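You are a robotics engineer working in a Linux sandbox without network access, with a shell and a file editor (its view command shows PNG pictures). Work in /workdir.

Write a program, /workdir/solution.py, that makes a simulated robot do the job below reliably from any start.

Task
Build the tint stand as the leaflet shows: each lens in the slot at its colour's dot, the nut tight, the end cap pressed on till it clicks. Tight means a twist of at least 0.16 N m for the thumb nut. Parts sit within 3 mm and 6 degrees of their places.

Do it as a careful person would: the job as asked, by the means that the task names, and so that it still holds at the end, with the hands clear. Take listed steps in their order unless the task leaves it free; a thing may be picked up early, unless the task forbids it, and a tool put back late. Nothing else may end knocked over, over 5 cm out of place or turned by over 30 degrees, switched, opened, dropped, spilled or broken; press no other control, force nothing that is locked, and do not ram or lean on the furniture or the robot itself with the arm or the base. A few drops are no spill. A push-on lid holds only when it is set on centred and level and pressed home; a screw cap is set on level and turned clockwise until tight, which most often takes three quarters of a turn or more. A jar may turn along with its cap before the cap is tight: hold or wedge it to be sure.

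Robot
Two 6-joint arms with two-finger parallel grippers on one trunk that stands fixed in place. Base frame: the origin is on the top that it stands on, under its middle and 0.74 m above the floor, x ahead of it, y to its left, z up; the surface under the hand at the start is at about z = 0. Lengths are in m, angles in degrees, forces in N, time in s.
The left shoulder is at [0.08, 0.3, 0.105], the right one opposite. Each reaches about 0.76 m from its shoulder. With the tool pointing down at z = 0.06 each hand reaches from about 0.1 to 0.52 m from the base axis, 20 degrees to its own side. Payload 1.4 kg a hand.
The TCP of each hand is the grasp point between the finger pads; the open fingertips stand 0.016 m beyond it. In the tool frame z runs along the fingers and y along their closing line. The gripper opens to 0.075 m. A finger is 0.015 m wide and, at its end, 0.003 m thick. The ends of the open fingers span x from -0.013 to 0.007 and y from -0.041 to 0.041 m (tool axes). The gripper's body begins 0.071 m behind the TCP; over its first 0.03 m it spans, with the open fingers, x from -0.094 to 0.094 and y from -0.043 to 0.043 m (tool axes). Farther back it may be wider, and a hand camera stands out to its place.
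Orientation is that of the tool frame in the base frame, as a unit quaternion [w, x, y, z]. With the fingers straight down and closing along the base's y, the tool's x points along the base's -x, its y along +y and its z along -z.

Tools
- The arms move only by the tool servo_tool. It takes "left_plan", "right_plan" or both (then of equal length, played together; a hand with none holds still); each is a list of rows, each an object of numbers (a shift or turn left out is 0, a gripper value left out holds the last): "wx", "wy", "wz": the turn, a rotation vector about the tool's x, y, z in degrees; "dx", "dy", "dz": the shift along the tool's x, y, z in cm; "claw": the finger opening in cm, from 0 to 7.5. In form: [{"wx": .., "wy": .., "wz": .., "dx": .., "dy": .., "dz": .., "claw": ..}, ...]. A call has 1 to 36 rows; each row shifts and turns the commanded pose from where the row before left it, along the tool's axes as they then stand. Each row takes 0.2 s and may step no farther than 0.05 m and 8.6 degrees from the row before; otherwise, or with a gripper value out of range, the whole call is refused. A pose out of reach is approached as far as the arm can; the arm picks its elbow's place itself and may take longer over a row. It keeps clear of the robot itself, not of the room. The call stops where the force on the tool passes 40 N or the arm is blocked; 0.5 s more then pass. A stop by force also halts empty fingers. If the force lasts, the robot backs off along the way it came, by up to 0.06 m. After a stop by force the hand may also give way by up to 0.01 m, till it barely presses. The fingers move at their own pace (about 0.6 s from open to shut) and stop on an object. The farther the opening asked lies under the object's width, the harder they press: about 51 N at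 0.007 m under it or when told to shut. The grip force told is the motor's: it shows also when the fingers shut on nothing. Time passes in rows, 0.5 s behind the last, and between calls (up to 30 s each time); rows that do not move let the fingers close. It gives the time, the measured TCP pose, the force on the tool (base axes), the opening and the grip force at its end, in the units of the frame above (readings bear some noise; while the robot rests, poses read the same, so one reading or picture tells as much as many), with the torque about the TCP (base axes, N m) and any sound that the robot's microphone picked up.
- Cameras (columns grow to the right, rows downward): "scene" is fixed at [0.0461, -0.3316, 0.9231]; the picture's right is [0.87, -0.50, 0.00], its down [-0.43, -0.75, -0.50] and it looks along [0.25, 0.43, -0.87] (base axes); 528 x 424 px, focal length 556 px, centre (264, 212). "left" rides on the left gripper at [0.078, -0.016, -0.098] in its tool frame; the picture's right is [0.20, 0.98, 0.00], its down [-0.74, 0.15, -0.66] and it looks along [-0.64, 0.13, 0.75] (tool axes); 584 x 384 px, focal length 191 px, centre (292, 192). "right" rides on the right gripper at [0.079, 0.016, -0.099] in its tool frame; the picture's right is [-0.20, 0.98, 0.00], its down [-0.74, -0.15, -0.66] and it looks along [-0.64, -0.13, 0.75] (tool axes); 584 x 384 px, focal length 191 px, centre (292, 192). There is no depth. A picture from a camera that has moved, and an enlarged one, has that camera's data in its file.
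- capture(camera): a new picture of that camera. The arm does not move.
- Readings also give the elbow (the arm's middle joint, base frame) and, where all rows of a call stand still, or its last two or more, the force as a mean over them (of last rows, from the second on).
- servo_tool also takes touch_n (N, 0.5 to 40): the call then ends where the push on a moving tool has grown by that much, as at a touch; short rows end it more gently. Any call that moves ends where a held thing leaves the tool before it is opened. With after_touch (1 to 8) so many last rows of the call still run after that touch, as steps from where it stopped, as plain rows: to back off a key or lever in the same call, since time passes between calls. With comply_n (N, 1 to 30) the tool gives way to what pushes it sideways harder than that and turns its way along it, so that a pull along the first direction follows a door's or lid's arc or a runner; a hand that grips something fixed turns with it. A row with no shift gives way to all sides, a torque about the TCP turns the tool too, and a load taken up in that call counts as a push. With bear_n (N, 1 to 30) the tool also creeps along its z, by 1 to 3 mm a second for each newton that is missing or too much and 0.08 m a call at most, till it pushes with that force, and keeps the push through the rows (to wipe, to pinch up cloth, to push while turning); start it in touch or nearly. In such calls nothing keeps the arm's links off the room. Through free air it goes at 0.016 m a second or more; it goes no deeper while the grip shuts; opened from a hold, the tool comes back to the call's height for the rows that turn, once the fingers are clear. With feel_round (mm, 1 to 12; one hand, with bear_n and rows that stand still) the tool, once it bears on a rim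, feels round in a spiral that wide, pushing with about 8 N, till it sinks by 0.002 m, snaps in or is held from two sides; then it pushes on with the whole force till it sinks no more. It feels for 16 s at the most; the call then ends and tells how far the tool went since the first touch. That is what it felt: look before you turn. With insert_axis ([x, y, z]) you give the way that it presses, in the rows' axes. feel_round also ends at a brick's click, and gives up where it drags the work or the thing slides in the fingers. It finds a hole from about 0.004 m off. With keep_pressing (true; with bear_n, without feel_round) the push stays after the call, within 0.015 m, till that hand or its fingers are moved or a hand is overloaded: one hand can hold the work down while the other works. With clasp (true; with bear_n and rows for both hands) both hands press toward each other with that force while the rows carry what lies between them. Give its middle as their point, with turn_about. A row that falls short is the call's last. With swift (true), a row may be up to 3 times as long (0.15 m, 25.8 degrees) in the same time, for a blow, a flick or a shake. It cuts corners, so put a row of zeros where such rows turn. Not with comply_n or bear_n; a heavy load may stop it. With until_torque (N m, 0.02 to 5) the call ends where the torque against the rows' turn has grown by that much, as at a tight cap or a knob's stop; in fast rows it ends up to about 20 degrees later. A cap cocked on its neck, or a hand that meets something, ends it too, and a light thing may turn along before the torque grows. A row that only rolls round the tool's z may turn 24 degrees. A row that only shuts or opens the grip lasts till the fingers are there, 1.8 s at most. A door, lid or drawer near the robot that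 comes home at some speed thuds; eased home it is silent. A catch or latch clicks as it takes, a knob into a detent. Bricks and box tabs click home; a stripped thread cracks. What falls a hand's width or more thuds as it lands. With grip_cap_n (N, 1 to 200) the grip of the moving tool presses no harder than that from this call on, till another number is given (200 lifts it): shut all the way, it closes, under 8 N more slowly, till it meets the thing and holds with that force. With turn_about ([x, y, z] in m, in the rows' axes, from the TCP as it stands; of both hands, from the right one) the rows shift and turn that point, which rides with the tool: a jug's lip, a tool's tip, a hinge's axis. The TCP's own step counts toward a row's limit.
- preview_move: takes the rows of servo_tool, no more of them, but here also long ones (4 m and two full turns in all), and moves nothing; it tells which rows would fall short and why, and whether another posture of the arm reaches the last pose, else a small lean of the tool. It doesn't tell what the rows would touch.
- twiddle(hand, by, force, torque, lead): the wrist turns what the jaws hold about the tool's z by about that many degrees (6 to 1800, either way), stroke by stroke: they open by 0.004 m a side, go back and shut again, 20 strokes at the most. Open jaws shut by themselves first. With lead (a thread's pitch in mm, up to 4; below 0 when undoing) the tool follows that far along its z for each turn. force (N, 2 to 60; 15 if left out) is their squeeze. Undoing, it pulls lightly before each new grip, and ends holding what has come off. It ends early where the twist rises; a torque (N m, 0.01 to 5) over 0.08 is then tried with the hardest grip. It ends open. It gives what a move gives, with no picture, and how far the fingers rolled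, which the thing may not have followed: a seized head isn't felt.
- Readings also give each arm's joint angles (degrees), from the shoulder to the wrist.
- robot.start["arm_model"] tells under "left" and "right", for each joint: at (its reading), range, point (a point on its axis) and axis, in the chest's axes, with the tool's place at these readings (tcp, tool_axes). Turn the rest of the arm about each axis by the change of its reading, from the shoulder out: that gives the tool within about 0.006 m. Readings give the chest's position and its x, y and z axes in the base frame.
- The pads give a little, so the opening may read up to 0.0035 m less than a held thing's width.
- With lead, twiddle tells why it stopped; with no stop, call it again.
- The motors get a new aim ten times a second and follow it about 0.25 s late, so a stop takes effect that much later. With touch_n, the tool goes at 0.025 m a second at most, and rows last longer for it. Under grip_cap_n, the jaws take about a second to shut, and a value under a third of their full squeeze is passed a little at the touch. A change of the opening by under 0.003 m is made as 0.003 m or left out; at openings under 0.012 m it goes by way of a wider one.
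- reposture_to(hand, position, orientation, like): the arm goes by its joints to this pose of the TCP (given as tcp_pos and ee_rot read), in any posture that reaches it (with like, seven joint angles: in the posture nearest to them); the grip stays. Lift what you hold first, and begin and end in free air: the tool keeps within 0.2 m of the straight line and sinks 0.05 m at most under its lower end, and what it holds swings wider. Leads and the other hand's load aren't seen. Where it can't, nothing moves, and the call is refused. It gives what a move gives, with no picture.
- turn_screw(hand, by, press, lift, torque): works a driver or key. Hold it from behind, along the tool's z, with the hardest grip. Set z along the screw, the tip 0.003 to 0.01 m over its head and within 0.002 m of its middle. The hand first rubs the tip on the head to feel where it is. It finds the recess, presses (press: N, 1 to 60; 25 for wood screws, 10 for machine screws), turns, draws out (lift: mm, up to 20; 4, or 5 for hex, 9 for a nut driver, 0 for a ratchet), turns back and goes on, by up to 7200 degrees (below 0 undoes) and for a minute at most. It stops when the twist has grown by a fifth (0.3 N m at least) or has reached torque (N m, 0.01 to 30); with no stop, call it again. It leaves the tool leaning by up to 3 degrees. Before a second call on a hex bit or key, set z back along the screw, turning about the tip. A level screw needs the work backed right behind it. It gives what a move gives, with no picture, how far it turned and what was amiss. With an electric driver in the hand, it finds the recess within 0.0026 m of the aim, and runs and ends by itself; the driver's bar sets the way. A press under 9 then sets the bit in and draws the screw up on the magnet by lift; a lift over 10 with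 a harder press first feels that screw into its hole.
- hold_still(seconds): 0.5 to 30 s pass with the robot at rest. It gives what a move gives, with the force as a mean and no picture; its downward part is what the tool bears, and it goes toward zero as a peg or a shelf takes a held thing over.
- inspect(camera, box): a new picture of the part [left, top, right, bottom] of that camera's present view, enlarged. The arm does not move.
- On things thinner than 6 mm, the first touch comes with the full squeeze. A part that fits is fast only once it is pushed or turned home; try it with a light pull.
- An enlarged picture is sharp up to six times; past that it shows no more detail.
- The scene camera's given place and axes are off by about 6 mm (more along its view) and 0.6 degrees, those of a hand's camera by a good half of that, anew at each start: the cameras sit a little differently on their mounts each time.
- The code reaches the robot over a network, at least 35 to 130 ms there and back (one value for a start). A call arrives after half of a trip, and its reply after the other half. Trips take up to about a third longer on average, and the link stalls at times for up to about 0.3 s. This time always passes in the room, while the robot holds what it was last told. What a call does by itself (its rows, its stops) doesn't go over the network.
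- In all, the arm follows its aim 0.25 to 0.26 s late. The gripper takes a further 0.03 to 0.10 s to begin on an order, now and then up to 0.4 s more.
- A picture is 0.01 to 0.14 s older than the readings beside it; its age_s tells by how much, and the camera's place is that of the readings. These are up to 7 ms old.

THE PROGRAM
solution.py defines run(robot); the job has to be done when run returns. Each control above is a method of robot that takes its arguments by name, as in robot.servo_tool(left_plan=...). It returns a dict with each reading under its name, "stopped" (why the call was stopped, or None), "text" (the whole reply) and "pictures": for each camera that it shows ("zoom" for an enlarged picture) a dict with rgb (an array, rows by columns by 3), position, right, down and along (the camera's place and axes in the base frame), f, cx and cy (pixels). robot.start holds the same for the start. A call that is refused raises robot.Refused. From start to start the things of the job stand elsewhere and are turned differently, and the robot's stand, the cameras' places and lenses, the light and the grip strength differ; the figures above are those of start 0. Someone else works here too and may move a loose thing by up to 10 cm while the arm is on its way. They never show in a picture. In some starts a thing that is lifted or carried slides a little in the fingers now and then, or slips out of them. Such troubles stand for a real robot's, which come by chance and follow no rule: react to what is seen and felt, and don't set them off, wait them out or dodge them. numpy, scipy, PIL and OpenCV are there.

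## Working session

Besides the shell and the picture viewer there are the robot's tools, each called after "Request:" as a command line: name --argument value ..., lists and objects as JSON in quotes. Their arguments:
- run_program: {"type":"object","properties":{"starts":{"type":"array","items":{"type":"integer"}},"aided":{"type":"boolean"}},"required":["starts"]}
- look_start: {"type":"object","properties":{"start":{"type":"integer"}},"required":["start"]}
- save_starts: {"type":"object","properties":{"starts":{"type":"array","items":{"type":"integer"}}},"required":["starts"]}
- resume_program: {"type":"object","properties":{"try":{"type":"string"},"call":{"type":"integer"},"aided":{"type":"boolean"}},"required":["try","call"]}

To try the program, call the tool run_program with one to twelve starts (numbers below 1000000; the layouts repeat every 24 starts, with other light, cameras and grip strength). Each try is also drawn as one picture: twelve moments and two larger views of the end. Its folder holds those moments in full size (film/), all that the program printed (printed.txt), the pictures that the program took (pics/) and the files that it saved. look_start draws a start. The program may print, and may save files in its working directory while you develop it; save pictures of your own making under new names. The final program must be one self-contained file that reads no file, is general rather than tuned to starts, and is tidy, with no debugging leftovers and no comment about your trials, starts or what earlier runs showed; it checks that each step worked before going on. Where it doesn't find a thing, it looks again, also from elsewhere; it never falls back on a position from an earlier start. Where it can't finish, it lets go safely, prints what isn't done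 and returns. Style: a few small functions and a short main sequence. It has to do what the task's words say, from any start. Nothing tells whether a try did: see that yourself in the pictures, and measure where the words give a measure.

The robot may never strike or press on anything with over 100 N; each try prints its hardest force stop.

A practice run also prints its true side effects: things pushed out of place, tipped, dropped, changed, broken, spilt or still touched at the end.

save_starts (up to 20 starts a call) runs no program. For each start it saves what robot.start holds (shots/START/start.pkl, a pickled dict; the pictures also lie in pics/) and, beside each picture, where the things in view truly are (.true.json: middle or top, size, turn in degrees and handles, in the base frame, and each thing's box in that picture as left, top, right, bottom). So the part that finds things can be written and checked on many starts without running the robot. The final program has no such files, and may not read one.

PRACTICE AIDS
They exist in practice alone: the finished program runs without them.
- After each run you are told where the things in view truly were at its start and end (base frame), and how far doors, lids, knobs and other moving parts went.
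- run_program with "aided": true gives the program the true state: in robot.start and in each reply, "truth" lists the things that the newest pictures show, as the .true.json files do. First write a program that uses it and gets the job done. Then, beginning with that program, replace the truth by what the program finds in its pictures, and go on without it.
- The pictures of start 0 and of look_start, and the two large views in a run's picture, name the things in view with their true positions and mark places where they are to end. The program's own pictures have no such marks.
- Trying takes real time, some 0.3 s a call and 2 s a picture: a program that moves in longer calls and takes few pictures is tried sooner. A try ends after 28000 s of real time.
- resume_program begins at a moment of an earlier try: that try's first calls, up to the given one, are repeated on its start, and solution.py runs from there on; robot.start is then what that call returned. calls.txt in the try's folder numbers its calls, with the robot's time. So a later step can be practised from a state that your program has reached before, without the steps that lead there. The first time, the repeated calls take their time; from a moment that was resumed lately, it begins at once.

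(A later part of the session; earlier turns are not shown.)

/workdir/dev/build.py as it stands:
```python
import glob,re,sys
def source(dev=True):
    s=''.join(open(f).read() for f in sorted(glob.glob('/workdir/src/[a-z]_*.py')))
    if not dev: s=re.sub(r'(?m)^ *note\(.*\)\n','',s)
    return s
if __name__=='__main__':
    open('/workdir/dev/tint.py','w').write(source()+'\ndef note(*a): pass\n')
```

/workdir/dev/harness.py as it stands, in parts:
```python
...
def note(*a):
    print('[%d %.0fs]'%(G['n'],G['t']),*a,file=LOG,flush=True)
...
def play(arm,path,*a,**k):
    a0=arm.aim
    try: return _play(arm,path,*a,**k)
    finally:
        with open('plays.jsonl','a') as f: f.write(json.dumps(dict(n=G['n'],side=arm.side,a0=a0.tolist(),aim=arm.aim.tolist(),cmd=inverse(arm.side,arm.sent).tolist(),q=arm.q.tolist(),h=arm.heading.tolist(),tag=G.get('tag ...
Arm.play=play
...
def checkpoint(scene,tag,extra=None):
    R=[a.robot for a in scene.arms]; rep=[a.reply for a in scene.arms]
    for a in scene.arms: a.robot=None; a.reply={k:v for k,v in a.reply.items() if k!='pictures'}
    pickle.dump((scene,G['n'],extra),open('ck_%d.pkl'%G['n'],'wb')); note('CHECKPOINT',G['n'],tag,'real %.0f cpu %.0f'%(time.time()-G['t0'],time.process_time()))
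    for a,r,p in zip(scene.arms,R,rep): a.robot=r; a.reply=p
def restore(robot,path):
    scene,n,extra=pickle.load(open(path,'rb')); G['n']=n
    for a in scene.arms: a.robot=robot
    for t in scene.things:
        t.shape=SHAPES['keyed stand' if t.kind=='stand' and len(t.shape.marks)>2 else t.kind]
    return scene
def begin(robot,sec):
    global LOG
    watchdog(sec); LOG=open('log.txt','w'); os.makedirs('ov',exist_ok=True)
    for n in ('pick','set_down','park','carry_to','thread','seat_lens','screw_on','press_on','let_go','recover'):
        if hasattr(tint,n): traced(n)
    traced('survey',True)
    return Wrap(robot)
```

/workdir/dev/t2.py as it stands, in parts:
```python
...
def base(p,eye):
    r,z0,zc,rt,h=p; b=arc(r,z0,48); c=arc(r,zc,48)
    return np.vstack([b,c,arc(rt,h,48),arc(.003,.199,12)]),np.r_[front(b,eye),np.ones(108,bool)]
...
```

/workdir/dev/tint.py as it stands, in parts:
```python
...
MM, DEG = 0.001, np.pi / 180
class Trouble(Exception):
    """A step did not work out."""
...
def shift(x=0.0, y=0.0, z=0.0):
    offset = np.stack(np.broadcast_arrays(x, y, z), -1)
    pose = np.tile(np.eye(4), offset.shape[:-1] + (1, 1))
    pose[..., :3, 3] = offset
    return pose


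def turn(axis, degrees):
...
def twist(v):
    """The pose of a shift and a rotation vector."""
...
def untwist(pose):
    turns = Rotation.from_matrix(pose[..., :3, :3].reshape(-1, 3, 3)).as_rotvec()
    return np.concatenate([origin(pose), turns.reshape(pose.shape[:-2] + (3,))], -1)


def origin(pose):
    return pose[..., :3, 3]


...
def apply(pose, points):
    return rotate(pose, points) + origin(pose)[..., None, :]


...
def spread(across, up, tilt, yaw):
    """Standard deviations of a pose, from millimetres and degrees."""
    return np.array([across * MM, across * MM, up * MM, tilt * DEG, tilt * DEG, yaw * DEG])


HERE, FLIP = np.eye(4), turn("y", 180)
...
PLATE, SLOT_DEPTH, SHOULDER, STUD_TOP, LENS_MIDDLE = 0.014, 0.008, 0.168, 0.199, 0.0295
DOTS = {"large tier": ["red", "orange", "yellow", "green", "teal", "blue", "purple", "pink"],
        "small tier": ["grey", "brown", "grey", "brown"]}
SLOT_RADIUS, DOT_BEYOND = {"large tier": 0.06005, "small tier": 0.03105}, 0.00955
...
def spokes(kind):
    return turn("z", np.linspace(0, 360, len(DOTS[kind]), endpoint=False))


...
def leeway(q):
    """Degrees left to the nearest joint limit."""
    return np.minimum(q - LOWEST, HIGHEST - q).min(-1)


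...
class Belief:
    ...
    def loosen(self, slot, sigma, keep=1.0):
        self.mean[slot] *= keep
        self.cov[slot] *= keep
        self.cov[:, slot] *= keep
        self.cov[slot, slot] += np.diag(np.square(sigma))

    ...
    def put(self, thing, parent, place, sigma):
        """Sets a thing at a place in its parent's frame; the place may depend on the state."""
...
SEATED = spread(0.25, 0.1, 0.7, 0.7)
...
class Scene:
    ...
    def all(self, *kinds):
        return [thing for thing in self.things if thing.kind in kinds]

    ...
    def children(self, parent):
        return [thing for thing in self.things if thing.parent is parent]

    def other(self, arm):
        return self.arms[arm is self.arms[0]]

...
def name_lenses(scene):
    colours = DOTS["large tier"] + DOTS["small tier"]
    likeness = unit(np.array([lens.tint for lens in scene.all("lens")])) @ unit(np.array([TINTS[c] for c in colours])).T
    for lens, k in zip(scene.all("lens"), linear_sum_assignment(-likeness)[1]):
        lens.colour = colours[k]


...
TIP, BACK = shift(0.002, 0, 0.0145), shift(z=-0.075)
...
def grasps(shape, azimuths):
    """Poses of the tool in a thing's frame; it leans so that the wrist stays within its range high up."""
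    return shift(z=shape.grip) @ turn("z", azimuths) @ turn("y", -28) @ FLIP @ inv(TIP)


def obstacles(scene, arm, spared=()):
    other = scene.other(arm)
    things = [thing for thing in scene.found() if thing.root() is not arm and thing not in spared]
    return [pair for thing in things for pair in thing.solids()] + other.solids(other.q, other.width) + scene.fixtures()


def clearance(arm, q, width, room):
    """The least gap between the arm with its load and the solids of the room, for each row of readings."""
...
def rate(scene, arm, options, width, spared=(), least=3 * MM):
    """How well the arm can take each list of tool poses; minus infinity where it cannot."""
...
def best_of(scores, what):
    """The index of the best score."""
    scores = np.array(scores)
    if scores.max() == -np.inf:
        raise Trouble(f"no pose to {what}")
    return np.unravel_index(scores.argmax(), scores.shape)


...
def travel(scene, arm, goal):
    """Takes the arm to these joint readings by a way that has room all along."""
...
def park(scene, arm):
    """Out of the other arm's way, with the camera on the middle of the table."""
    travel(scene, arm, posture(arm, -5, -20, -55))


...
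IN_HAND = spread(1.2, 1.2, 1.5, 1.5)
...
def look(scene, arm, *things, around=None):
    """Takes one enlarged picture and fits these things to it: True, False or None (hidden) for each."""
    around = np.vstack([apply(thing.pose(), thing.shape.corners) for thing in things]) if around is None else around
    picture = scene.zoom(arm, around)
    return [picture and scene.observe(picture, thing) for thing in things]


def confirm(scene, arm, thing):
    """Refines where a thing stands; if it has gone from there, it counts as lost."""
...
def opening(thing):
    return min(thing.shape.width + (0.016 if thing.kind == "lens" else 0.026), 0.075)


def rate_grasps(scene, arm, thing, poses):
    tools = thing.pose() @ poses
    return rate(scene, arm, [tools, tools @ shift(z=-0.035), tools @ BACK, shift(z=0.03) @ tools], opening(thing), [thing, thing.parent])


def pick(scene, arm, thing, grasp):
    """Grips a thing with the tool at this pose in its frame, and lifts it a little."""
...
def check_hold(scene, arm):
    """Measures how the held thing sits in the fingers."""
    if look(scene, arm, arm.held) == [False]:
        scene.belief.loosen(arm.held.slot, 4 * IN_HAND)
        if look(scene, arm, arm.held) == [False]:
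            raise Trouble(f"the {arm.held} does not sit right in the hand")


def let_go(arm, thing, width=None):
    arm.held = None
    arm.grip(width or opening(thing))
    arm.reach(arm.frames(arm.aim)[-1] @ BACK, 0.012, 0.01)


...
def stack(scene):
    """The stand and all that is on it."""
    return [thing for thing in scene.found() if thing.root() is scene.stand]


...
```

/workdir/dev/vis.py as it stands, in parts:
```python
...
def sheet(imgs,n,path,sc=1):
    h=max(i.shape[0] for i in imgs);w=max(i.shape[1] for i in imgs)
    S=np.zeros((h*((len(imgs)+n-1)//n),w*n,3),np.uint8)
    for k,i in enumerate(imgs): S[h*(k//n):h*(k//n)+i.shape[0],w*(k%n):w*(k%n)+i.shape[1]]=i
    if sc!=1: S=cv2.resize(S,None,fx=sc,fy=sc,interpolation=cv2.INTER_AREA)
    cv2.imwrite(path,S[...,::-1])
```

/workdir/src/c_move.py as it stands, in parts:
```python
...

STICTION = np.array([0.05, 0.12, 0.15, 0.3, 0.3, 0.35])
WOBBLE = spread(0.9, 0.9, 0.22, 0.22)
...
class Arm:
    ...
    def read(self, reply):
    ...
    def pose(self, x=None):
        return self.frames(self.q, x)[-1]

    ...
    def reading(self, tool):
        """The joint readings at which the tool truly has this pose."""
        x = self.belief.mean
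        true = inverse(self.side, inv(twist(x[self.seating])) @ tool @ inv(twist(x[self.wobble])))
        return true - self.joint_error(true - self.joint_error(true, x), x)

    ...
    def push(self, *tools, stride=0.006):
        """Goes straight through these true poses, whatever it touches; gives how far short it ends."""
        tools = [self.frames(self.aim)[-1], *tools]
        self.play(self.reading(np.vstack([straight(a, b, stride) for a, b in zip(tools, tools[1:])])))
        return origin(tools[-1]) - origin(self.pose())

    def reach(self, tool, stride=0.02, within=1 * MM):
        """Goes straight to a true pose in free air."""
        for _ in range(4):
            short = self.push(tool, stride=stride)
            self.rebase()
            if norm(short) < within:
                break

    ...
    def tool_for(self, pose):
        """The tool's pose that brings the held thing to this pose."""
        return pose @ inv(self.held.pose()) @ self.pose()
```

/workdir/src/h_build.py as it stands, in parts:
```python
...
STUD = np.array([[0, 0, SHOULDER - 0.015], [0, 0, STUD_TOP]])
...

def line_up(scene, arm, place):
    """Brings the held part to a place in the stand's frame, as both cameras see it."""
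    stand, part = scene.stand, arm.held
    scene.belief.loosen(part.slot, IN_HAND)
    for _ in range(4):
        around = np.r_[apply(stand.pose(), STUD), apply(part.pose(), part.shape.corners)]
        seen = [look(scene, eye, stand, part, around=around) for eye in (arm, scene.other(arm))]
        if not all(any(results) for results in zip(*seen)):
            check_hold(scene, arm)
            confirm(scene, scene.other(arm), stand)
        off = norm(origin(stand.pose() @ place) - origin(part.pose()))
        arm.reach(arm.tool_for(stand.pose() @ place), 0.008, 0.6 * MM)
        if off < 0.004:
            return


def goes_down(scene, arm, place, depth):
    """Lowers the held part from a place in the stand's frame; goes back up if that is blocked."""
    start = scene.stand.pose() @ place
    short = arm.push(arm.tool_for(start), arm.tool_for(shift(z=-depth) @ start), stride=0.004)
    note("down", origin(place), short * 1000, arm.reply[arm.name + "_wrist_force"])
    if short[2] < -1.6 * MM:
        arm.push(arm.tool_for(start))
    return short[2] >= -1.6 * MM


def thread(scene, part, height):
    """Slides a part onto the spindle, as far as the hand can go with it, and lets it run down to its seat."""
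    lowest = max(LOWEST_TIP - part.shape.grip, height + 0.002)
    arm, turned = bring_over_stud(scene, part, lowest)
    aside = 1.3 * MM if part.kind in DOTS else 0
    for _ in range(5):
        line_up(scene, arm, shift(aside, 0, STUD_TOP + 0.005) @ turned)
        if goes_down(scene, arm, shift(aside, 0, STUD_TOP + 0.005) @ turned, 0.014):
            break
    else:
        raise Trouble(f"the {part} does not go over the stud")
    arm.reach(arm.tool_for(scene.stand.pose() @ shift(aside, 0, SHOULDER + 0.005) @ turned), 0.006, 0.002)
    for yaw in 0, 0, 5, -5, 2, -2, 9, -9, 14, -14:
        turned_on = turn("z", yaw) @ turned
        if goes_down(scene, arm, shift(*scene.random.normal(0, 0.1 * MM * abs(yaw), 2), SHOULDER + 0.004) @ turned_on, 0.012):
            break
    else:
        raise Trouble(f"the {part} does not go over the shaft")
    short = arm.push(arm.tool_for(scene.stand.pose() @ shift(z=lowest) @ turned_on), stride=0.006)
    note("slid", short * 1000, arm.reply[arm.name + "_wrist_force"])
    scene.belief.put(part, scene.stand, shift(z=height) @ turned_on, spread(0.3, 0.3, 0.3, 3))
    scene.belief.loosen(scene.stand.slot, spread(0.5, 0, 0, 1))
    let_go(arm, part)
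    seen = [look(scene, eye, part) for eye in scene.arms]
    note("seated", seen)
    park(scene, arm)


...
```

```bash
cd /workdir && cat > src/i_lens.py <<'E'


# ---------------------------------------------------------------- lenses

def slot_places(tier, colour):
    """The poses, in a tier's frame, of a lens in the free slots of this colour, either way round."""
    slots = spokes(tier.kind)[np.array(DOTS[tier.kind]) == colour] @ shift(SLOT_RADIUS[tier.kind], 0, PLATE - SLOT_DEPTH)
    return [slot @ turn("z", way) for slot in slots for way in (90, -90)]


def leaning(slot, pitch, along, across, height):
    """A lens over its slot, leaning outward and so that one corner of its tab comes first."""
    inward = np.sign(inv(slot)[1, 3])
    return slot @ shift(0.009 + along, across, height) @ turn("y", pitch) @ turn("x", inward * pitch * 0.6) @ shift(-0.009)


def seat_lens(scene, lens, tier):
    """Takes a lens to the slot at its colour's dot and pushes it home."""
    taken = [origin(other.place) for other in scene.children(tier)]
    slots = [slot for slot in slot_places(tier, lens.colour) if all(norm(origin(slot) - spot) > 0.01 for spot in taken)]
    poses, scores = grasps(lens.shape, np.array([0, 180])), []
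    for arm in scene.arms:
        tools = tier.pose() @ np.array(slots) @ poses[0]
        placing = rate(scene, arm, [tools, tools @ shift(z=-0.035), tools @ BACK, shift(z=0.03) @ tools], opening(lens), [tier])
        scores.append(rate_grasps(scene, arm, lens, poses)[:, None] + placing)
    note("lens scores", np.array(scores).reshape(2, -1).round(1))
    a, g, s = best_of(scores, f"move the {lens}")
    arm, slot = scene.arms[a], slots[s]
    if g:
        scene.belief.put(lens, lens.parent, lambda x: lens.place @ twist(x[..., lens.slot]) @ turn("z", 180), np.zeros(6))
    pick(scene, arm, lens, poses[0])
    travel(scene, arm, arm.reading(arm.tool_for(tier.pose() @ leaning(slot, 7, -2 * MM, 0, 0.04))))
    for attempt in range(12):
        across = scene.random.normal(0, min(0.1 * attempt, 0.6) * MM)
        scene.belief.loosen(tier.slot, spread(0.2, 0.1, 0.2, 1.5))
        line_up(scene, arm, tier, leaning(slot, 7, -2 * MM, across, SLOT_DEPTH + 0.005), apply(slot, lens.shape.corners))
        steps = [(7, -2 * MM, across, 6 * MM), (6, 2 * MM, across, 5 * MM), (2, 1.5 * MM, 0, 2 * MM), (0, 0, 0, -MM)]
        short = arm.push(*[arm.tool_for(tier.pose() @ leaning(slot, *step)) for step in steps], stride=0.002)
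        scene.belief.loosen(tier.slot, spread(0.2, 0.3, 0.5, 1.5))
        scene.belief.loosen(arm.wobble, spread(2, 2, 0.5, 0.5))
        seen = [look(scene, eye, tier, lens, around=apply(lens.pose(), lens.shape.corners)) for eye in (arm, scene.other(arm))]
        off = untwist(inv(tier.pose() @ slot) @ lens.pose())
        note("PECK", attempt, short * 1000, off * np.repeat([1000, 1 / DEG], 3), seen, arm.reply[arm.name + "_wrist_force"])
        if off[2] < 2.5 * MM:
            break
        arm.push(arm.tool_for(tier.pose() @ leaning(slot, 7, -2 * MM, 0, SLOT_DEPTH + 0.008)))
        scene.belief.loosen(arm.wobble, spread(2, 2, 0.5, 0.5))
    else:
        raise Trouble(f"the {lens} does not go into its slot")
    scene.belief.put(lens, tier, slot, SEATED)
    let_go(arm, lens)
    scene.belief.loosen(arm.wobble, spread(2, 2, 0.5, 0.5))
    note("seated", [look(scene, eye, tier, lens, around=apply(lens.pose(), lens.shape.corners)) for eye in scene.arms])
    park(scene, arm)
E
python3 - <<'E'
p='/workdir/src/h_build.py'; s=open(p).read()
old=s[s.index('def line_up'):s.index('def goes_down')]
new='''def line_up(scene, arm, base, place, marks):
    """Brings the held part to a place in the frame of a base, looking with both cameras at it and at marks of the base."""
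    part = arm.held
    scene.belief.loosen(part.slot, IN_HAND / 2)
    for _ in range(4):
        around = np.r_[apply(base.pose(), marks), apply(part.pose(), part.shape.corners)]
        seen = [look(scene, eye, base, part, around=around) for eye in (arm, scene.other(arm))]
        if not all(any(results) for results in zip(*seen)):
            check_hold(scene, arm)
            confirm(scene, scene.other(arm), base)
        off = norm(origin(base.pose() @ place) - origin(part.pose()))
        note("line up", (untwist(inv(base.pose() @ place) @ part.pose()) * np.repeat([1000, 1 / DEG], 3)).round(1))
        arm.reach(arm.tool_for(base.pose() @ place), 0.008, 0.8 * MM)
        if off < 0.004:
            return


'''
s=s.replace(old,new)
s=s.replace("line_up(scene, arm, shift(aside, 0, STUD_TOP + 0.005) @ turned)","line_up(scene, arm, scene.stand, shift(aside, 0, STUD_TOP + 0.005) @ turned, STUD)")
s=s.replace("line_up(scene, arm, place)\n","line_up(scene, arm, scene.stand, place, STUD)\n")
open(p,'w').write(s)
p='/workdir/src/c_move.py'; s=open(p).read()
s=s.replace("[0.05, 0.12, 0.15, 0.3, 0.3, 0.35]","[0.05, 0.15, 0.15, 0.45, 0.42, 0.45]")
open(p,'w').write(s)
E
python3 dev/build.py
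cat > solution.py <<'E'
import sys; sys.path.insert(0,'/workdir/dev')
from harness import *
def run(robot):
    robot=begin(robot,1500)
    scene=restore(robot,'/workdir/runs/033_start11/ck_226.pkl')
    for a in scene.arms: tint.park(scene,a)
    name_lenses(scene)
    tier=scene.all('large tier')[0]
    for c in ('blue','teal','green'):
        lens=[l for l in scene.all('lens') if l.colour==c][0]
        tint.seat_lens(scene,lens,tier); checkpoint(scene,c)
E
ls runs/033_start11 | head -30
```

```text
calls.txt
ck_159.pkl
ck_192.pkl
ck_226.pkl
ck_257.pkl
ck_296.pkl
ck_326.pkl
ck_357.pkl
film
film.png
log.txt
ov
pics
printed.txt
solution.py
```

Request:
resume_program --try "033_start11" --call 226 --aided true

```text
start 11: the program crashed; ended at 453 s after 33 calls; force stops 0; side effects: none; picture: runs/040_start11/film.png
truly, at the start (base frame, m): spindle base middle [0.198, -0.064, 0.1], turned 13.0 degrees; foot collar middle [0.562, -0.278, 0.007], turned 144.0 degrees; sample lens middle [0.447, -0.359, 0.031], turned -90.0 degrees; sample lens middle [0.422, 0.254, 0.031], turned -103.0 degrees; sample lens middle [0.399, -0.301, 0.031], turned -90.0 degrees; sample lens middle [0.482, 0.299, 0.031], turned -103.0 degrees; sample lens middle [0.447, -0.243, 0.031], turned -90.0 degrees; sample lens middle [0.449, 0.367, 0.031], turned -103.0 degrees; sample lens middle [0.399, -0.359, 0.031], turned -90.0 degrees; sample lens middle [0.496, 0.356, 0.031], turned -103.0 degrees; large tier middle [0.216, 0.155, 0.015], turned -27.0 degrees; sample lens middle [0.399, -0.243, 0.031], turned -90.0 degrees; sample lens middle [0.436, 0.31, 0.031], turned -103.0 degrees; sample lens middle [0.469, 0.243, 0.031], turned -103.0 degrees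; sample lens middle [0.447, -0.301, 0.031], turned -90.0 degrees; small tier middle [0.23, -0.33, 0.015], turned -124.0 degrees
truly, at the end (base frame, m): spindle base middle [0.223, 0.005, 0.1], turned 13.0 degrees; foot collar middle [0.223, 0.005, 0.021], turned 135.0 degrees; sample lens middle [0.447, -0.359, 0.031], turned -90.0 degrees; sample lens middle [0.423, 0.254, 0.031], turned -104.0 degrees; sample lens middle [0.399, -0.301, 0.031], turned -90.0 degrees; sample lens middle [0.483, 0.299, 0.031], turned -104.0 degrees; sample lens middle [0.447, -0.243, 0.031], turned -90.0 degrees; sample lens middle [0.171, 0.035, 0.057], turned 59.0 degrees; sample lens middle [0.497, 0.355, 0.031], turned -104.0 degrees; large tier middle [0.223, 0.005, 0.043], turned 15.0 degrees; sample lens middle [0.399, -0.243, 0.031], turned -90.0 degrees; sample lens middle [0.436, 0.31, 0.031], turned -104.0 degrees; sample lens middle [0.469, 0.243, 0.031], turned -104.0 degrees; sample lens middle [0.447, -0.301, 0.031], turned -90.0 degrees; small tier middle [0.23, -0.33, 0.015], turned -124.0 degrees; tier spacer middle [0.379, -0.09, 0.014], turned 113.0 degrees
Traceback (most recent call last):
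  File "solution.py", line 11, in run
    tint.seat_lens(scene,lens,tier); checkpoint(scene,c)
    ~~~~~~~~~~~~~~^^^^^^^^^^^^^^^^^
  File "/workdir/dev/harness.py", line 61, in g
    try: return f(*a,**k)
                ~^^^^^^^^
  File "/workdir/dev/tint.py", line 1373, in seat_lens
    a, g, s = best_of(scores, f"move the {lens}")
              ~~~~~~~^^^^^^^^^^^^^^^^^^^^^^^^^^^^
  File "/workdir/dev/tint.py", line 993, in best_of
    raise Trouble(f"no pose to {what}")
tint.Trouble: no pose to move the teal lens
```

```bash
cd /workdir && cut -c1-220 runs/040_start11/log.txt
```

```text
[226 0s] park left
[227 391s] park right
[228 395s] seat_lens blue lens large tier
[228 395s] lens scores [[-6.3 -inf -inf -inf]
 [-inf -inf -inf -inf]]
[228 395s] pick left blue lens
[231 404s]   fit left rack 0.81 moved [ 0.1  0.2 -0.   0.  -0.   0. ] 
[232 404s]   fit left blue lens 0.83 moved [-0.   0.1 -0.   0.2 -0.   0.1] err [ 9.9 -8.  -0.1] dyaw -91 tilt 0 z [0.006, 0.057]
[235 408s]   fit left rack 0.82 moved [-0.  0. -0.  0. -0.  0.] 
[236 408s]   fit left blue lens 0.88 moved [-0.   0.  -0.   0.  -0.1  0. ] err [ 9.8 -8.1 -0.1] dyaw -91 tilt 0 z [0.006, 0.057]
[240 414s]   fit left blue lens 0.84 moved [ 0.1  0.1 -0.1 -0.   1.   0.1] err [ 9.1 -8.3  1.1] dyaw -91 tilt 1 z [0.033, 0.084]
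[243 427s]   fit left large tier 0.93 moved [ 0.1 -0.3  0.1 -0.2 -0.2 -0.2] err [ 1.7 -3.6  0.3] dyaw -1 tilt 0 z [0.028, 0.058]
[243 427s]   fit left blue lens 0.8 moved [ 0.2  0.  -0.3  0.3 -0.3 -0. ] err [ 2.7 -2.3  0. ] dyaw -91 tilt 8 z [0.071, 0.126]
[244 427s]   fit right large tier 0.93 moved [-0.1  0.  -0.   0.1  0.1  0. ] err [ 1.6 -3.6  0.2] dyaw -1 tilt 0 z [0.028, 0.058]
[244 427s]   fit right blue lens 0.71 moved [-0.2 -0.1  0.3  0.  -0.3  0.2] err [ 2.6 -2.   0.3] dyaw -91 tilt 8 z [0.071, 0.126]
[244 427s] line up [-3.2  3.1 25.4  0.7 -0.6  0.4]
[249 435s]   fit left large tier 0.95 moved [ 0.  -0.1  0.  -0.1 -0.   0. ] err [ 1.5 -3.6  0.3] dyaw -1 tilt 0 z [0.028, 0.058]
[249 435s]   fit left blue lens 0.82 moved [ 0.  0. -0. -0. -0. -0.] err [ 2.8 -2.6  0.1] dyaw -91 tilt 8 z [0.046, 0.101]
[250 435s]   fit right large tier 0.93 moved [-0.1  0.  -0.   0.   0.  -0. ] err [ 1.5 -3.5  0.3] dyaw -1 tilt 0 z [0.028, 0.058]
[250 435s]   fit right blue lens 0.61 moved [ 0.   0.  -0.  -0.1 -0.1  0.1] err [ 2.8 -2.5  0.1] dyaw -91 tilt 8 z [0.046, 0.101]
[250 435s] line up [ 0.5  0.8  0.6  0.1 -0.2 -0.1]
[253 443s]   fit left large tier 0.97 moved [-0.   0.   0.  -0.  -0.1  1.2] err [ 2.5 -3.5  0.3] dyaw -1 tilt 0 z [0.028, 0.058]
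[253 443s]   fit left blue lens 0.92 moved [ 0.  0. -0.  0. -0. -0.] err [ 3.  -2.5  0.7] dyaw -91 tilt 0 z [0.032, 0.082]
[254 443s]   fit right large tier 0.93 moved [ 0.1 -0.1 -0.2  0.1  0.1  0. ] err [ 2.5 -3.6  0.1] dyaw -1 tilt 0 z [0.028, 0.058]
[254 443s]   fit right blue lens 0.92 moved [ 0.  -0.1  0.1 -0.   0.   0.1] err [ 2.8 -2.5  0.6] dyaw -91 tilt 0 z [0.032, 0.082]
[254 443s] PECK 0 [-0.3892  0.5007  0.6766] [-0.2918 -0.3063 -1.8821 -0.1944 -0.0138 -1.155 ] [[np.True_, np.True_], [np.True_, np.True_]] [1.3, -2.8, 1.7]
[254 443s] let_go left blue lens
[257 448s]   fit left large tier 0.96 moved [ 0.  0.  0. -0. -0.  0.] err [ 2.5 -3.5  0.1] dyaw -1 tilt 0 z [0.028, 0.058]
[257 448s]   fit left blue lens 0.79 moved [-0.  -0.  -0.   0.2 -0.2 -1.2] err [ 2.9 -2.7  2.5] dyaw -91 tilt 0 z [0.032, 0.083]
[258 448s]   fit right large tier 0.94 moved [-0.  -0.  -0.1 -0.   0.  -0. ] err [ 2.5 -3.6  0. ] dyaw -1 tilt 0 z [0.028, 0.058]
[258 448s]   fit right blue lens 0.41 moved [-0.   0.1 -0.  -0.   0.   0.1] err [ 2.9 -2.7  2.4] dyaw -91 tilt 0 z [0.032, 0.083]
[258 448s] seated [[np.True_, np.True_], [np.True_, np.False_]]
[258 448s] park left
[259 453s] CHECKPOINT 259 blue real 153 cpu 4
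[259 453s] seat_lens teal lens large tier
[259 453s] lens scores [[-inf -inf -inf -inf]
 [-inf -inf -inf -inf]]
[259 453s] !! Trouble in seat_lens no pose to move the teal lens
```

```bash
cd /workdir && cat > /tmp/r.py <<'E'
import sys; sys.path.insert(0,'/workdir/dev')
from harness import *
import harness; harness.LOG=sys.stdout
scene=restore(None,'/workdir/runs/040_start11/ck_259.pkl')
tier=scene.all('large tier')[0]; lens=scene.all('lens')[0]
poses=grasps(lens.shape,np.array([0,180]))
for l in scene.all('lens'):
    if l.parent is not tier: print(l, origin(l.pose()), [rate_grasps(scene,a,l,poses).round(1) for a in scene.arms])
for c in DOTS['large tier']:
    sl=np.array(slot_places(tier,c))
    for arm in scene.arms:
        T=tier.pose()@sl@poses[0]
        opts=[T,T@shift(z=-.035),T@BACK,shift(z=.03)@T]
        q=arm.reading(np.stack(opts,1))
        gaps=clearance(arm,q.reshape(-1,6),.02,obstacles(scene,arm,[tier])).reshape(2,4)
        print(c,arm.name,origin(T[0]).round(2),'lee',leeway(q).round(0).tolist(),'gap',(gaps*1000).round(0).tolist(),q[:,0].round(0).tolist())
E
python3 /tmp/r.py; cd runs/040_start11; python3 -c "
import sys; sys.path.insert(0,'/workdir/dev')
import vis,glob,cv2
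f=sorted(glob.glob('ov/*lens*'))
vis.sheet([cv2.imread(x)[...,::-1] for x in f],3,'/tmp/s.png',.8)"
```

```text
grey lens [0.4765 0.2348 0.0057] [array([-inf, -inf]), array([-inf, -inf])]
green lens [0.4909 0.2909 0.0057] [array([-3.4, -inf]), array([-inf, -inf])]
pink lens [0.5053 0.3471 0.0058] [array([ -3., -inf]), array([-inf, -inf])]
orange lens [0.43   0.2467 0.0056] [array([-3.3, -inf]), array([-inf, -inf])]
brown lens [0.4444 0.3029 0.0057] [array([-2.9, -inf]), array([-inf, -inf])]
red lens [ 0.4421 -0.3677  0.0057] [array([-inf, -inf]), array([-inf, -3.1])]
brown lens [ 0.4434 -0.3098  0.0057] [array([-inf, -inf]), array([-inf, -inf])]
teal lens [ 0.4446 -0.2518  0.0056] [array([-inf, -inf]), array([-3.1, -inf])]
purple lens [ 0.3941 -0.3667  0.0056] [array([-inf, -inf]), array([-inf, -2.9])]
yellow lens [ 0.3954 -0.3087  0.0055] [array([-inf, -inf]), array([-3.4, -3.4])]
grey lens [ 0.3966 -0.2507  0.0055] [array([-inf, -inf]), array([-2.9, -inf])]
red left [ 0.24 -0.06  0.08] lee [[18.0, 10.0, 0.0, 12.0], [1.0, -8.0, -22.0, -6.0]] gap [[12.0, 12.0, 29.0, 12.0], [12.0, 12.0, 29.0, 12.0]] [[-69.0, 26.0, 82.0, 70.0, 29.0, 82.0], [-57.0, 35.0, 70.0, 87.0, -26.0, -112.0]]
red right [ 0.24 -0.06  0.08] lee [[45.0, 37.0, 27.0, 38.0], [-32.0, -33.0, -35.0, -32.0]] gap [[12.0, 12.0, 26.0, 12.0], [12.0, 12.0, 29.0, 12.0]] [[60.0, -4.0, 120.0, 43.0, -19.0, -41.0], [50.0, 23.0, 89.0, 92.0, 15.0, 150.0]]
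orange left [ 0.27 -0.03  0.08] lee [[-7.0, -17.0, -40.0, -14.0], [29.0, 21.0, 11.0, 22.0]] gap [[10.0, 12.0, 16.0, 12.0], [10.0, 12.0, 29.0, 12.0]] [[-62.0, 38.0, 65.0, 95.0, 24.0, 124.0], [-50.0, 21.0, 91.0, 59.0, -26.0, -69.0]]
orange right [ 0.27 -0.03  0.08] lee [[54.0, 46.0, 38.0, 47.0], [-55.0, -55.0, -55.0, -55.0]] gap [[10.0, 12.0, 29.0, 12.0], [10.0, 12.0, 26.0, 12.0]] [[51.0, 1.0, 116.0, 34.0, 4.0, 9.0], [53.0, 37.0, 69.0, 102.0, -3.0, -173.0]]
yellow left [0.29 0.01 0.08] lee [[-42.0, -42.0, -48.0, -42.0], [49.0, 42.0, 33.0, 42.0]] gap [[10.0, 12.0, 21.0, 12.0], [10.0, 12.0, 29.0, 12.0]] [[-54.0, 38.0, 66.0, 104.0, 10.0, 160.0], [-48.0, 5.0, 112.0, 39.0, -12.0, -25.0]]
yellow right [0.29 0.01 0.08] lee [[39.0, 32.0, 23.0, 33.0], [-20.0, -23.0, -41.0, -20.0]] gap [[10.0, 12.0, 29.0, 12.0], [10.0, 12.0, 19.0, 12.0]] [[50.0, 16.0, 98.0, 49.0, 23.0, 52.0], [60.0, 42.0, 60.0, 99.0, -19.0, -138.0]]
green left [0.26 0.05 0.08] lee [[-47.0, -48.0, -49.0, -47.0], [49.0, 41.0, 32.0, 42.0]] gap [[10.0, 12.0, 29.0, 12.0], [10.0, 12.0, 29.0, 12.0]] [[-48.0, 27.0, 84.0, 98.0, -8.0, -165.0], [-54.0, -5.0, 122.0, 39.0, 12.0, 21.0]]
green right [0.26 0.05 0.08] lee [[12.0, 3.0, -8.0, 5.0], [10.0, 1.0, -11.0, 3.0]] gap [[10.0, 12.0, 29.0, 12.0], [10.0, 12.0, 29.0, 12.0]] [[56.0, 32.0, 75.0, 76.0, 28.0, 96.0], [68.0, 33.0, 72.0, 78.0, -28.0, -98.0]]
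teal left [0.22 0.06 0.08] lee [[-2.0, -5.0, -10.0, -2.0], [26.0, 17.0, 7.0, 19.0]] gap [[10.0, 12.0, 29.0, 12.0], [4.0, -12.0, -31.0, 4.0]] [[-49.0, 11.0, 104.0, 80.0, -24.0, -120.0], [-66.0, 0.0, 115.0, 62.0, 28.0, 79.0]]
teal right [0.22 0.06 0.08] lee [[-18.0, -22.0, -40.0, -18.0], [37.0, 30.0, 21.0, 31.0]] gap [[10.0, 12.0, 18.0, 12.0], [5.0, -10.0, -28.0, 5.0]] [[63.0, 41.0, 60.0, 98.0, 21.0, 136.0], [74.0, 17.0, 96.0, 51.0, -24.0, -55.0]]
blue left [0.18 0.04 0.08] lee [[37.0, 28.0, 18.0, 30.0], [-17.0, -19.0, -21.0, -17.0]] gap [[7.0, 12.0, 29.0, 8.0], [7.0, 12.0, 19.0, 8.0]] [[-59.0, -4.0, 120.0, 51.0, -24.0, -59.0], [-73.0, 17.0, 97.0, 88.0, 21.0, 135.0]]
blue right [0.18 0.04 0.08] lee [[-54.0, -54.0, -55.0, -54.0], [53.0, 46.0, 37.0, 46.0]] gap [[7.0, 12.0, 15.0, 8.0], [7.0, 12.0, 29.0, 8.0]] [[71.0, 37.0, 68.0, 103.0, 5.0, 172.0], [74.0, 2.0, 115.0, 35.0, -6.0, -11.0]]
purple left [ 0.17 -0.01  0.08] lee [[52.0, 44.0, 36.0, 45.0], [-57.0, -57.0, -57.0, -57.0]] gap [[10.0, 12.0, 29.0, 12.0], [10.0, 12.0, 29.0, 12.0]] [[-70.0, -3.0, 120.0, 36.0, -2.0, -6.0], [-71.0, 32.0, 76.0, 102.0, 2.0, 175.0]]
purple right [ 0.17 -0.01  0.08] lee [[-33.0, -35.0, -36.0, -33.0], [47.0, 39.0, 29.0, 40.0]] gap [[10.0, 12.0, 25.0, 12.0], [10.0, 12.0, 29.0, 12.0]] [[75.0, 24.0, 88.0, 93.0, -14.0, -151.0], [65.0, -4.0, 121.0, 41.0, 18.0, 38.0]]
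pink left [ 0.19 -0.05  0.08] lee [[43.0, 36.0, 27.0, 37.0], [-32.0, -33.0, -46.0, -32.0]] gap [[-12.0, -26.0, -37.0, -12.0], [10.0, 12.0, 14.0, 12.0]] [[-73.0, 10.0, 105.0, 45.0, 20.0, 38.0], [-65.0, 40.0, 63.0, 103.0, -15.0, -150.0]]
pink right [ 0.19 -0.05  0.08] lee [[16.0, 9.0, -1.0, 11.0], [20.0, 11.0, 1.0, 13.0]] gap [[10.0, -0.0, -14.0, 12.0], [10.0, 12.0, 29.0, 12.0]] [[71.0, 7.0, 108.0, 71.0, -27.0, -102.0], [54.0, 6.0, 109.0, 68.0, 28.0, 98.0]]
```

View /tmp/s.png

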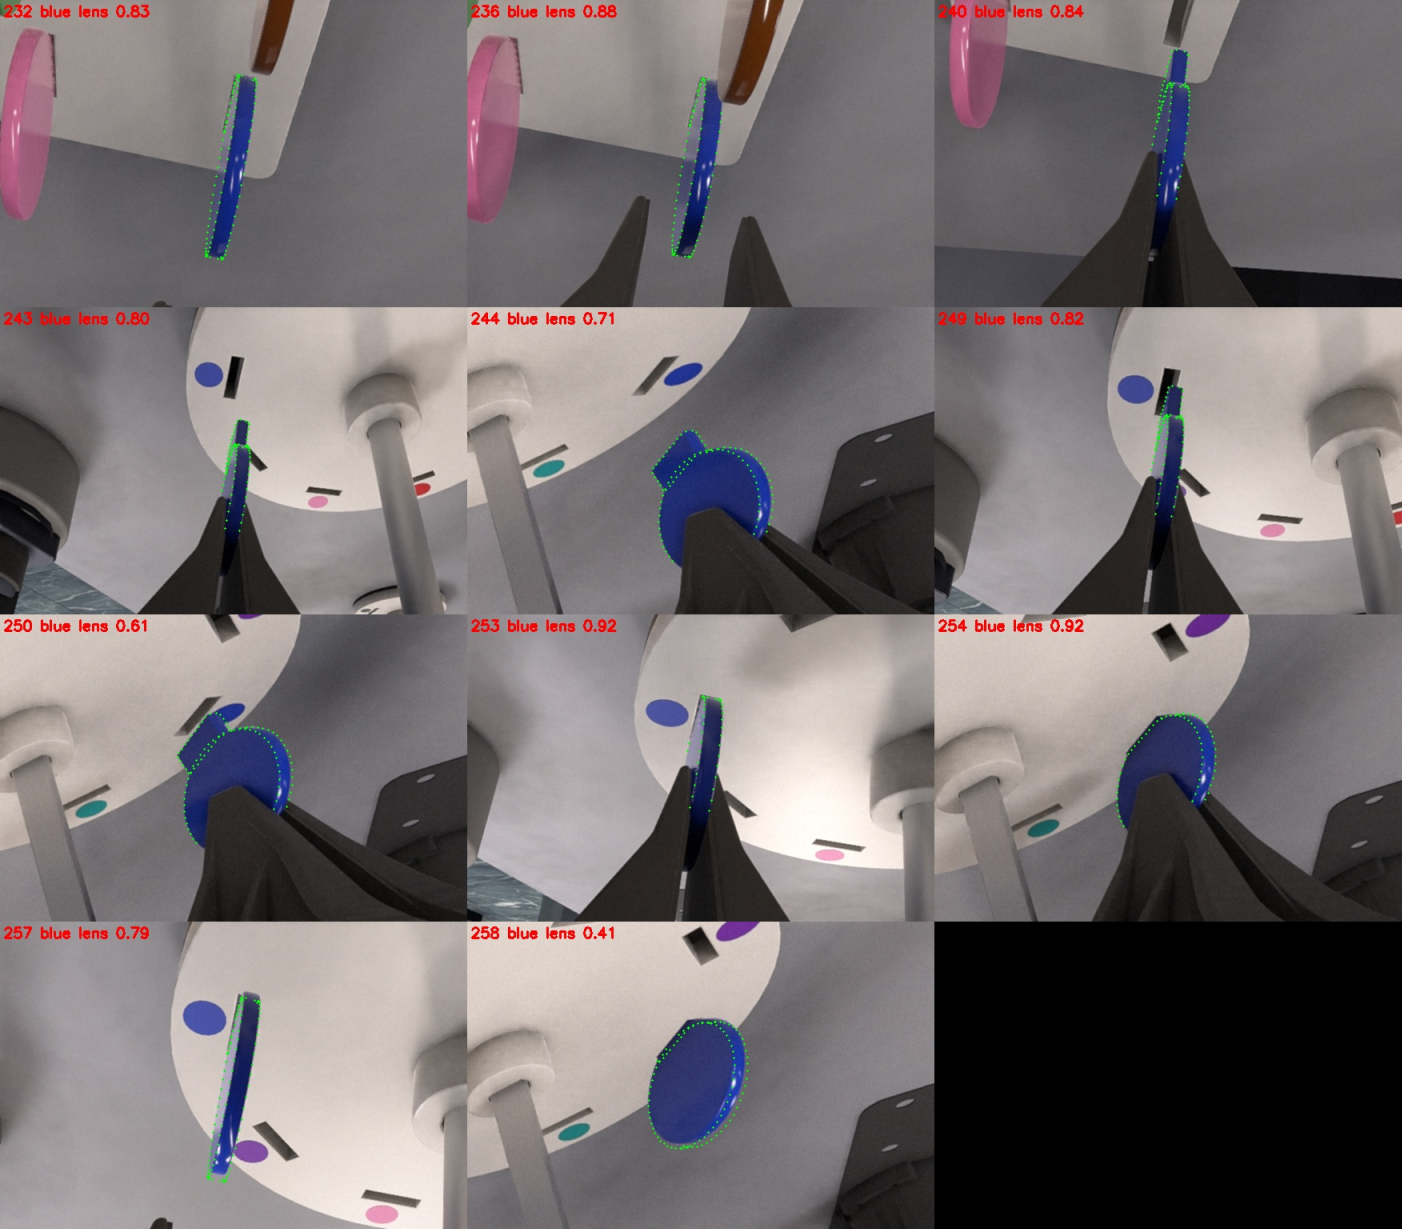

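```bash
cd /workdir && cat dev/truth12.py | head -40; cat > /tmp/r.py <<'E'
import sys; sys.path.insert(0,'/workdir/dev')
from harness import *
import harness; harness.LOG=sys.stdout
scene=restore(None,'/workdir/runs/040_start11/ck_259.pkl')
tier=scene.all('large tier')[0]; lens=scene.all('lens')[0]
def G(lean,up=0,az=np.array([0,180])): return shift(z=.029+up)@turn('z',az)@turn('y',-lean)@FLIP@inv(TIP)
for l in scene.all('lens'):
    if l.parent is tier: continue
    arm=scene.arms[int(origin(l.pose())[1]<0)]
    for lean in (28,14,0):
        T=l.pose()@G(lean)
        q=arm.reading(np.stack([T,T@shift(z=-.045),shift(z=.025)@T],1))
        gaps=clearance(arm,q.reshape(-1,6),.02,obstacles(scene,arm,[l,l.parent])).reshape(2,3)
        print(l,lean,origin(T[0]).round(2),'lee',leeway(q).round(0).tolist(),'gap',(gaps*1000).round(0).tolist(),q[:,0].round(0).tolist())
E
python3 /tmp/r.py
```

```text
# x,y,yaw of stand, large tier, small tier; collar xy
TRUE={0:[(.302,.169,143),(.157,.471,115),(.119,.084,65),(.24,.038)],1:[(.35,-.125,56),(.249,.206,-17),(.18,-.348,78),(.366,.015)],
2:[(.177,.187,80),(.283,.43,94),(.43,.147,-129),(.232,.07)],3:[(.295,-.071,-3),(.259,.164,-15),(.184,-.31,13),(.319,-.29)],
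4:[(.253,-.028,-26),(.234,.218,-138),(.198,-.206,-34),(.208,-.376)],5:[(.285,-.073,59),(.28,.214,-112),(.192,-.251,53),(.477,-.02)],
6:[(.203,-.056,-89),(.226,.14,67),(.179,-.222,14),(.129,-.403)],7:[(.217,-.013,15),(.264,.174,86),(.285,-.171,-102),(.438,-.128)],
8:[(.317,.211,-124),(.159,.534,165),(.255,-.008,79),(.444,.258)],9:[(.442,-.181,-167),(.252,.135,-68),(.163,-.091,-62),(.61,-.396)],
10:[(.313,.17,-77),(.142,.069,176),(.264,-.104,-137),(.319,.042)],11:[(.198,-.064,13),(.216,.155,-27),(.23,-.33,-124),(.562,-.278)]}
grey lens 28 [0.48 0.23 0.05] lee [[17.0, 7.0, 12.0], [10.0, -2.0, 4.0]] gap [[28.0, 30.0, 30.0], [26.0, 29.0, 30.0]] [[-14.0, 34.0, 77.0, 71.0, 29.0, 90.0], [-2.0, 38.0, 71.0, 78.0, -27.0, -104.0]]
grey lens 14 [0.48 0.23 0.05] lee [[18.0, 8.0, 13.0], [15.0, 5.0, 10.0]] gap [[27.0, 30.0, 30.0], [28.0, 30.0, 30.0]] [[-8.0, 34.0, 76.0, 70.0, 15.0, 83.0], [-8.0, 35.0, 75.0, 73.0, -13.0, -97.0]]
grey lens 0 [0.48 0.24 0.05] lee [[17.0, 7.0, 11.0], [18.0, 8.0, 13.0]] gap [[19.0, 30.0, 30.0], [28.0, 30.0, 30.0]] [[-2.0, 36.0, 74.0, 71.0, 1.0, 77.0], [-15.0, 34.0, 77.0, 70.0, 1.0, -90.0]]
green lens 28 [0.49 0.29 0.05] lee [[22.0, 12.0, 17.0], [2.0, -11.0, -4.0]] gap [[26.0, 29.0, 30.0], [26.0, 29.0, 30.0]] [[-7.0, 34.0, 78.0, 66.0, 29.0, 81.0], [5.0, 43.0, 62.0, 86.0, -26.0, -112.0]]
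green lens 14 [0.49 0.29 0.05] lee [[19.0, 9.0, 14.0], [11.0, 0.0, 6.0]] gap [[27.0, 30.0, 30.0], [27.0, 30.0, 30.0]] [[-1.0, 36.0, 74.0, 69.0, 15.0, 75.0], [-1.0, 38.0, 70.0, 77.0, -13.0, -105.0]]
green lens 0 [0.49 0.29 0.05] lee [[14.0, 4.0, 9.0], [18.0, 8.0, 12.0]] gap [[19.0, 30.0, 30.0], [19.0, 30.0, 30.0]] [[5.0, 40.0, 68.0, 74.0, 1.0, 70.0], [-7.0, 35.0, 76.0, 70.0, 1.0, -98.0]]
pink lens 28 [0.5  0.34 0.05] lee [[25.0, 16.0, 20.0], [-8.0, -29.0, -15.0]] gap [[26.0, 29.0, 30.0], [30.0, 30.0, 30.0]] [[1.0, 35.0, 76.0, 63.0, 28.0, 72.0], [12.0, 52.0, 47.0, 96.0, -24.0, -120.0]]
pink lens 14 [0.5  0.35 0.05] lee [[18.0, 9.0, 13.0], [6.0, -6.0, 0.0]] gap [[30.0, 30.0, 30.0], [27.0, 30.0, 30.0]] [[7.0, 39.0, 67.0, 70.0, 14.0, 68.0], [7.0, 43.0, 62.0, 82.0, -12.0, -112.0]]
pink lens 0 [0.51 0.35 0.05] lee [[10.0, -2.0, 3.0], [12.0, 6.0, 10.0]] gap [[30.0, 30.0, 30.0], [19.0, 30.0, 30.0]] [[12.0, 46.0, 57.0, 78.0, 1.0, 63.0], [1.0, 38.0, 72.0, 72.0, 1.0, -106.0]]
orange lens 28 [0.43 0.24 0.05] lee [[23.0, 12.0, 17.0], [12.0, 4.0, 10.0]] gap [[28.0, 30.0, 30.0], [26.0, 29.0, 30.0]] [[-15.0, 23.0, 94.0, 65.0, 29.0, 90.0], [-1.0, 27.0, 88.0, 73.0, -26.0, -106.0]]
orange lens 14 [0.43 0.25 0.05] lee [[24.0, 14.0, 18.0], [21.0, 10.0, 15.0]] gap [[27.0, 30.0, 30.0], [28.0, 30.0, 30.0]] [[-8.0, 23.0, 93.0, 64.0, 15.0, 82.0], [-8.0, 24.0, 92.0, 67.0, -13.0, -97.0]]
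orange lens 0 [0.43 0.25 0.05] lee [[23.0, 13.0, 17.0], [24.0, 14.0, 18.0]] gap [[19.0, 30.0, 30.0], [28.0, 30.0, 30.0]] [[-1.0, 25.0, 91.0, 65.0, 1.0, 76.0], [-15.0, 23.0, 94.0, 64.0, 1.0, -90.0]]
brown lens 28 [0.44 0.3  0.05] lee [[28.0, 18.0, 23.0], [3.0, -3.0, 3.0]] gap [[26.0, 29.0, 30.0], [26.0, 30.0, 30.0]] [[-6.0, 23.0, 94.0, 60.0, 29.0, 80.0], [7.0, 32.0, 81.0, 80.0, -25.0, -115.0]]
brown lens 14 [0.44 0.3  0.05] lee [[25.0, 16.0, 20.0], [12.0, 7.0, 12.0]] gap [[28.0, 30.0, 30.0], [27.0, 30.0, 30.0]] [[1.0, 25.0, 90.0, 63.0, 15.0, 73.0], [1.0, 27.0, 87.0, 71.0, -13.0, -106.0]]
brown lens 0 [0.44 0.3  0.05] lee [[21.0, 11.0, 15.0], [19.0, 14.0, 18.0]] gap [[28.0, 30.0, 30.0], [19.0, 30.0, 30.0]] [[7.0, 29.0, 85.0, 67.0, 1.0, 68.0], [-6.0, 24.0, 93.0, 65.0, 1.0, -99.0]]
red lens 28 [ 0.44 -0.37  0.05] lee [[11.0, 3.0, 8.0], [25.0, 15.0, 20.0]] gap [[28.0, 30.0, 30.0], [26.0, 29.0, 30.0]] [[-15.0, 32.0, 81.0, 74.0, 27.0, 107.0], [-2.0, 27.0, 89.0, 63.0, -28.0, -87.0]]
red lens 14 [ 0.44 -0.37  0.05] lee [[19.0, 10.0, 15.0], [25.0, 15.0, 20.0]] gap [[27.0, 30.0, 30.0], [28.0, 30.0, 30.0]] [[-9.0, 28.0, 86.0, 68.0, 14.0, 99.0], [-9.0, 27.0, 87.0, 63.0, -14.0, -81.0]]
red lens 0 [ 0.44 -0.37  0.05] lee [[24.0, 15.0, 19.0], [22.0, 13.0, 17.0]] gap [[19.0, 30.0, 30.0], [28.0, 30.0, 30.0]] [[-2.0, 27.0, 89.0, 64.0, -0.0, 93.0], [-15.0, 30.0, 84.0, 66.0, -0.0, -74.0]]
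brown lens 28 [ 0.44 -0.31  0.05] lee [[20.0, 9.0, 15.0], [20.0, 9.0, 14.0]] gap [[26.0, 29.0, 30.0], [26.0, 29.0, 30.0]] [[-7.0, 28.0, 87.0, 68.0, 28.0, 98.0], [7.0, 28.0, 86.0, 68.0, -28.0, -97.0]]
brown lens 14 [ 0.44 -0.31  0.05] lee [[23.0, 13.0, 18.0], [23.0, 13.0, 18.0]] gap [[27.0, 30.0, 30.0], [27.0, 30.0, 30.0]] [[-0.0, 26.0, 88.0, 65.0, 14.0, 91.0], [-0.0, 27.0, 88.0, 65.0, -14.0, -89.0]]
brown lens 0 [ 0.44 -0.31  0.05] lee [[24.0, 14.0, 19.0], [24.0, 14.0, 18.0]] gap [[19.0, 30.0, 30.0], [19.0, 30.0, 30.0]] [[7.0, 27.0, 88.0, 64.0, -0.0, 84.0], [-7.0, 27.0, 88.0, 64.0, -0.0, -83.0]]
teal lens 28 [ 0.44 -0.26  0.05] lee [[25.0, 15.0, 20.0], [12.0, 2.0, 8.0]] gap [[26.0, 29.0, 30.0], [28.0, 30.0, 30.0]] [[2.0, 26.0, 89.0, 63.0, 28.0, 88.0], [15.0, 32.0, 81.0, 74.0, -27.0, -106.0]]
teal lens 14 [ 0.44 -0.25  0.05] lee [[25.0, 15.0, 20.0], [20.0, 10.0, 15.0]] gap [[28.0, 30.0, 30.0], [27.0, 30.0, 30.0]] [[9.0, 27.0, 88.0, 63.0, 14.0, 82.0], [8.0, 28.0, 85.0, 68.0, -14.0, -98.0]]
teal lens 0 [ 0.44 -0.25  0.05] lee [[23.0, 13.0, 18.0], [24.0, 14.0, 19.0]] gap [[28.0, 30.0, 30.0], [19.0, 30.0, 30.0]] [[15.0, 30.0, 85.0, 65.0, -0.0, 76.0], [2.0, 27.0, 88.0, 64.0, -0.0, -91.0]]
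purple lens 28 [ 0.39 -0.37  0.05] lee [[8.0, 5.0, 8.0], [29.0, 19.0, 24.0]] gap [[28.0, 30.0, 30.0], [26.0, 29.0, 30.0]] [[-17.0, 22.0, 96.0, 71.0, 27.0, 110.0], [-2.0, 16.0, 103.0, 59.0, -28.0, -87.0]]
purple lens 14 [ 0.39 -0.37  0.05] lee [[17.0, 14.0, 17.0], [29.0, 19.0, 24.0]] gap [[27.0, 30.0, 30.0], [28.0, 30.0, 30.0]] [[-10.0, 18.0, 100.0, 64.0, 14.0, 101.0], [-10.0, 17.0, 101.0, 59.0, -14.0, -79.0]]
purple lens 0 [ 0.39 -0.36  0.05] lee [[25.0, 18.0, 23.0], [27.0, 17.0, 22.0]] gap [[19.0, 30.0, 30.0], [28.0, 30.0, 30.0]] [[-2.0, 16.0, 103.0, 60.0, -0.0, 93.0], [-17.0, 20.0, 98.0, 61.0, -0.0, -72.0]]
yellow lens 28 [ 0.4  -0.31  0.05] lee [[19.0, 13.0, 18.0], [20.0, 13.0, 18.0]] gap [[26.0, 29.0, 30.0], [26.0, 29.0, 30.0]] [[-8.0, 18.0, 101.0, 64.0, 28.0, 99.0], [7.0, 18.0, 101.0, 64.0, -28.0, -98.0]]
yellow lens 14 [ 0.4  -0.31  0.05] lee [[27.0, 17.0, 22.0], [27.0, 17.0, 21.0]] gap [[27.0, 30.0, 30.0], [27.0, 30.0, 30.0]] [[-0.0, 16.0, 102.0, 61.0, 14.0, 91.0], [-0.0, 16.0, 102.0, 61.0, -14.0, -89.0]]
yellow lens 0 [ 0.4  -0.31  0.05] lee [[28.0, 18.0, 23.0], [28.0, 18.0, 22.0]] gap [[19.0, 30.0, 30.0], [19.0, 30.0, 30.0]] [[8.0, 17.0, 102.0, 60.0, -0.0, 83.0], [-8.0, 17.0, 102.0, 60.0, -0.0, -82.0]]
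grey lens 28 [ 0.4  -0.26  0.05] lee [[30.0, 19.0, 24.0], [10.0, 6.0, 10.0]] gap [[26.0, 29.0, 30.0], [28.0, 30.0, 30.0]] [[2.0, 16.0, 104.0, 58.0, 28.0, 88.0], [17.0, 22.0, 95.0, 71.0, -27.0, -108.0]]
grey lens 14 [ 0.4  -0.25  0.05] lee [[29.0, 19.0, 24.0], [19.0, 14.0, 19.0]] gap [[28.0, 30.0, 30.0], [27.0, 30.0, 30.0]] [[10.0, 16.0, 102.0, 59.0, 14.0, 81.0], [10.0, 18.0, 100.0, 64.0, -14.0, -99.0]]
grey lens 0 [ 0.4  -0.25  0.05] lee [[27.0, 17.0, 22.0], [26.0, 18.0, 23.0]] gap [[28.0, 30.0, 30.0], [19.0, 30.0, 30.0]] [[17.0, 20.0, 99.0, 61.0, -0.0, 74.0], [2.0, 17.0, 103.0, 60.0, -0.0, -92.0]]
```

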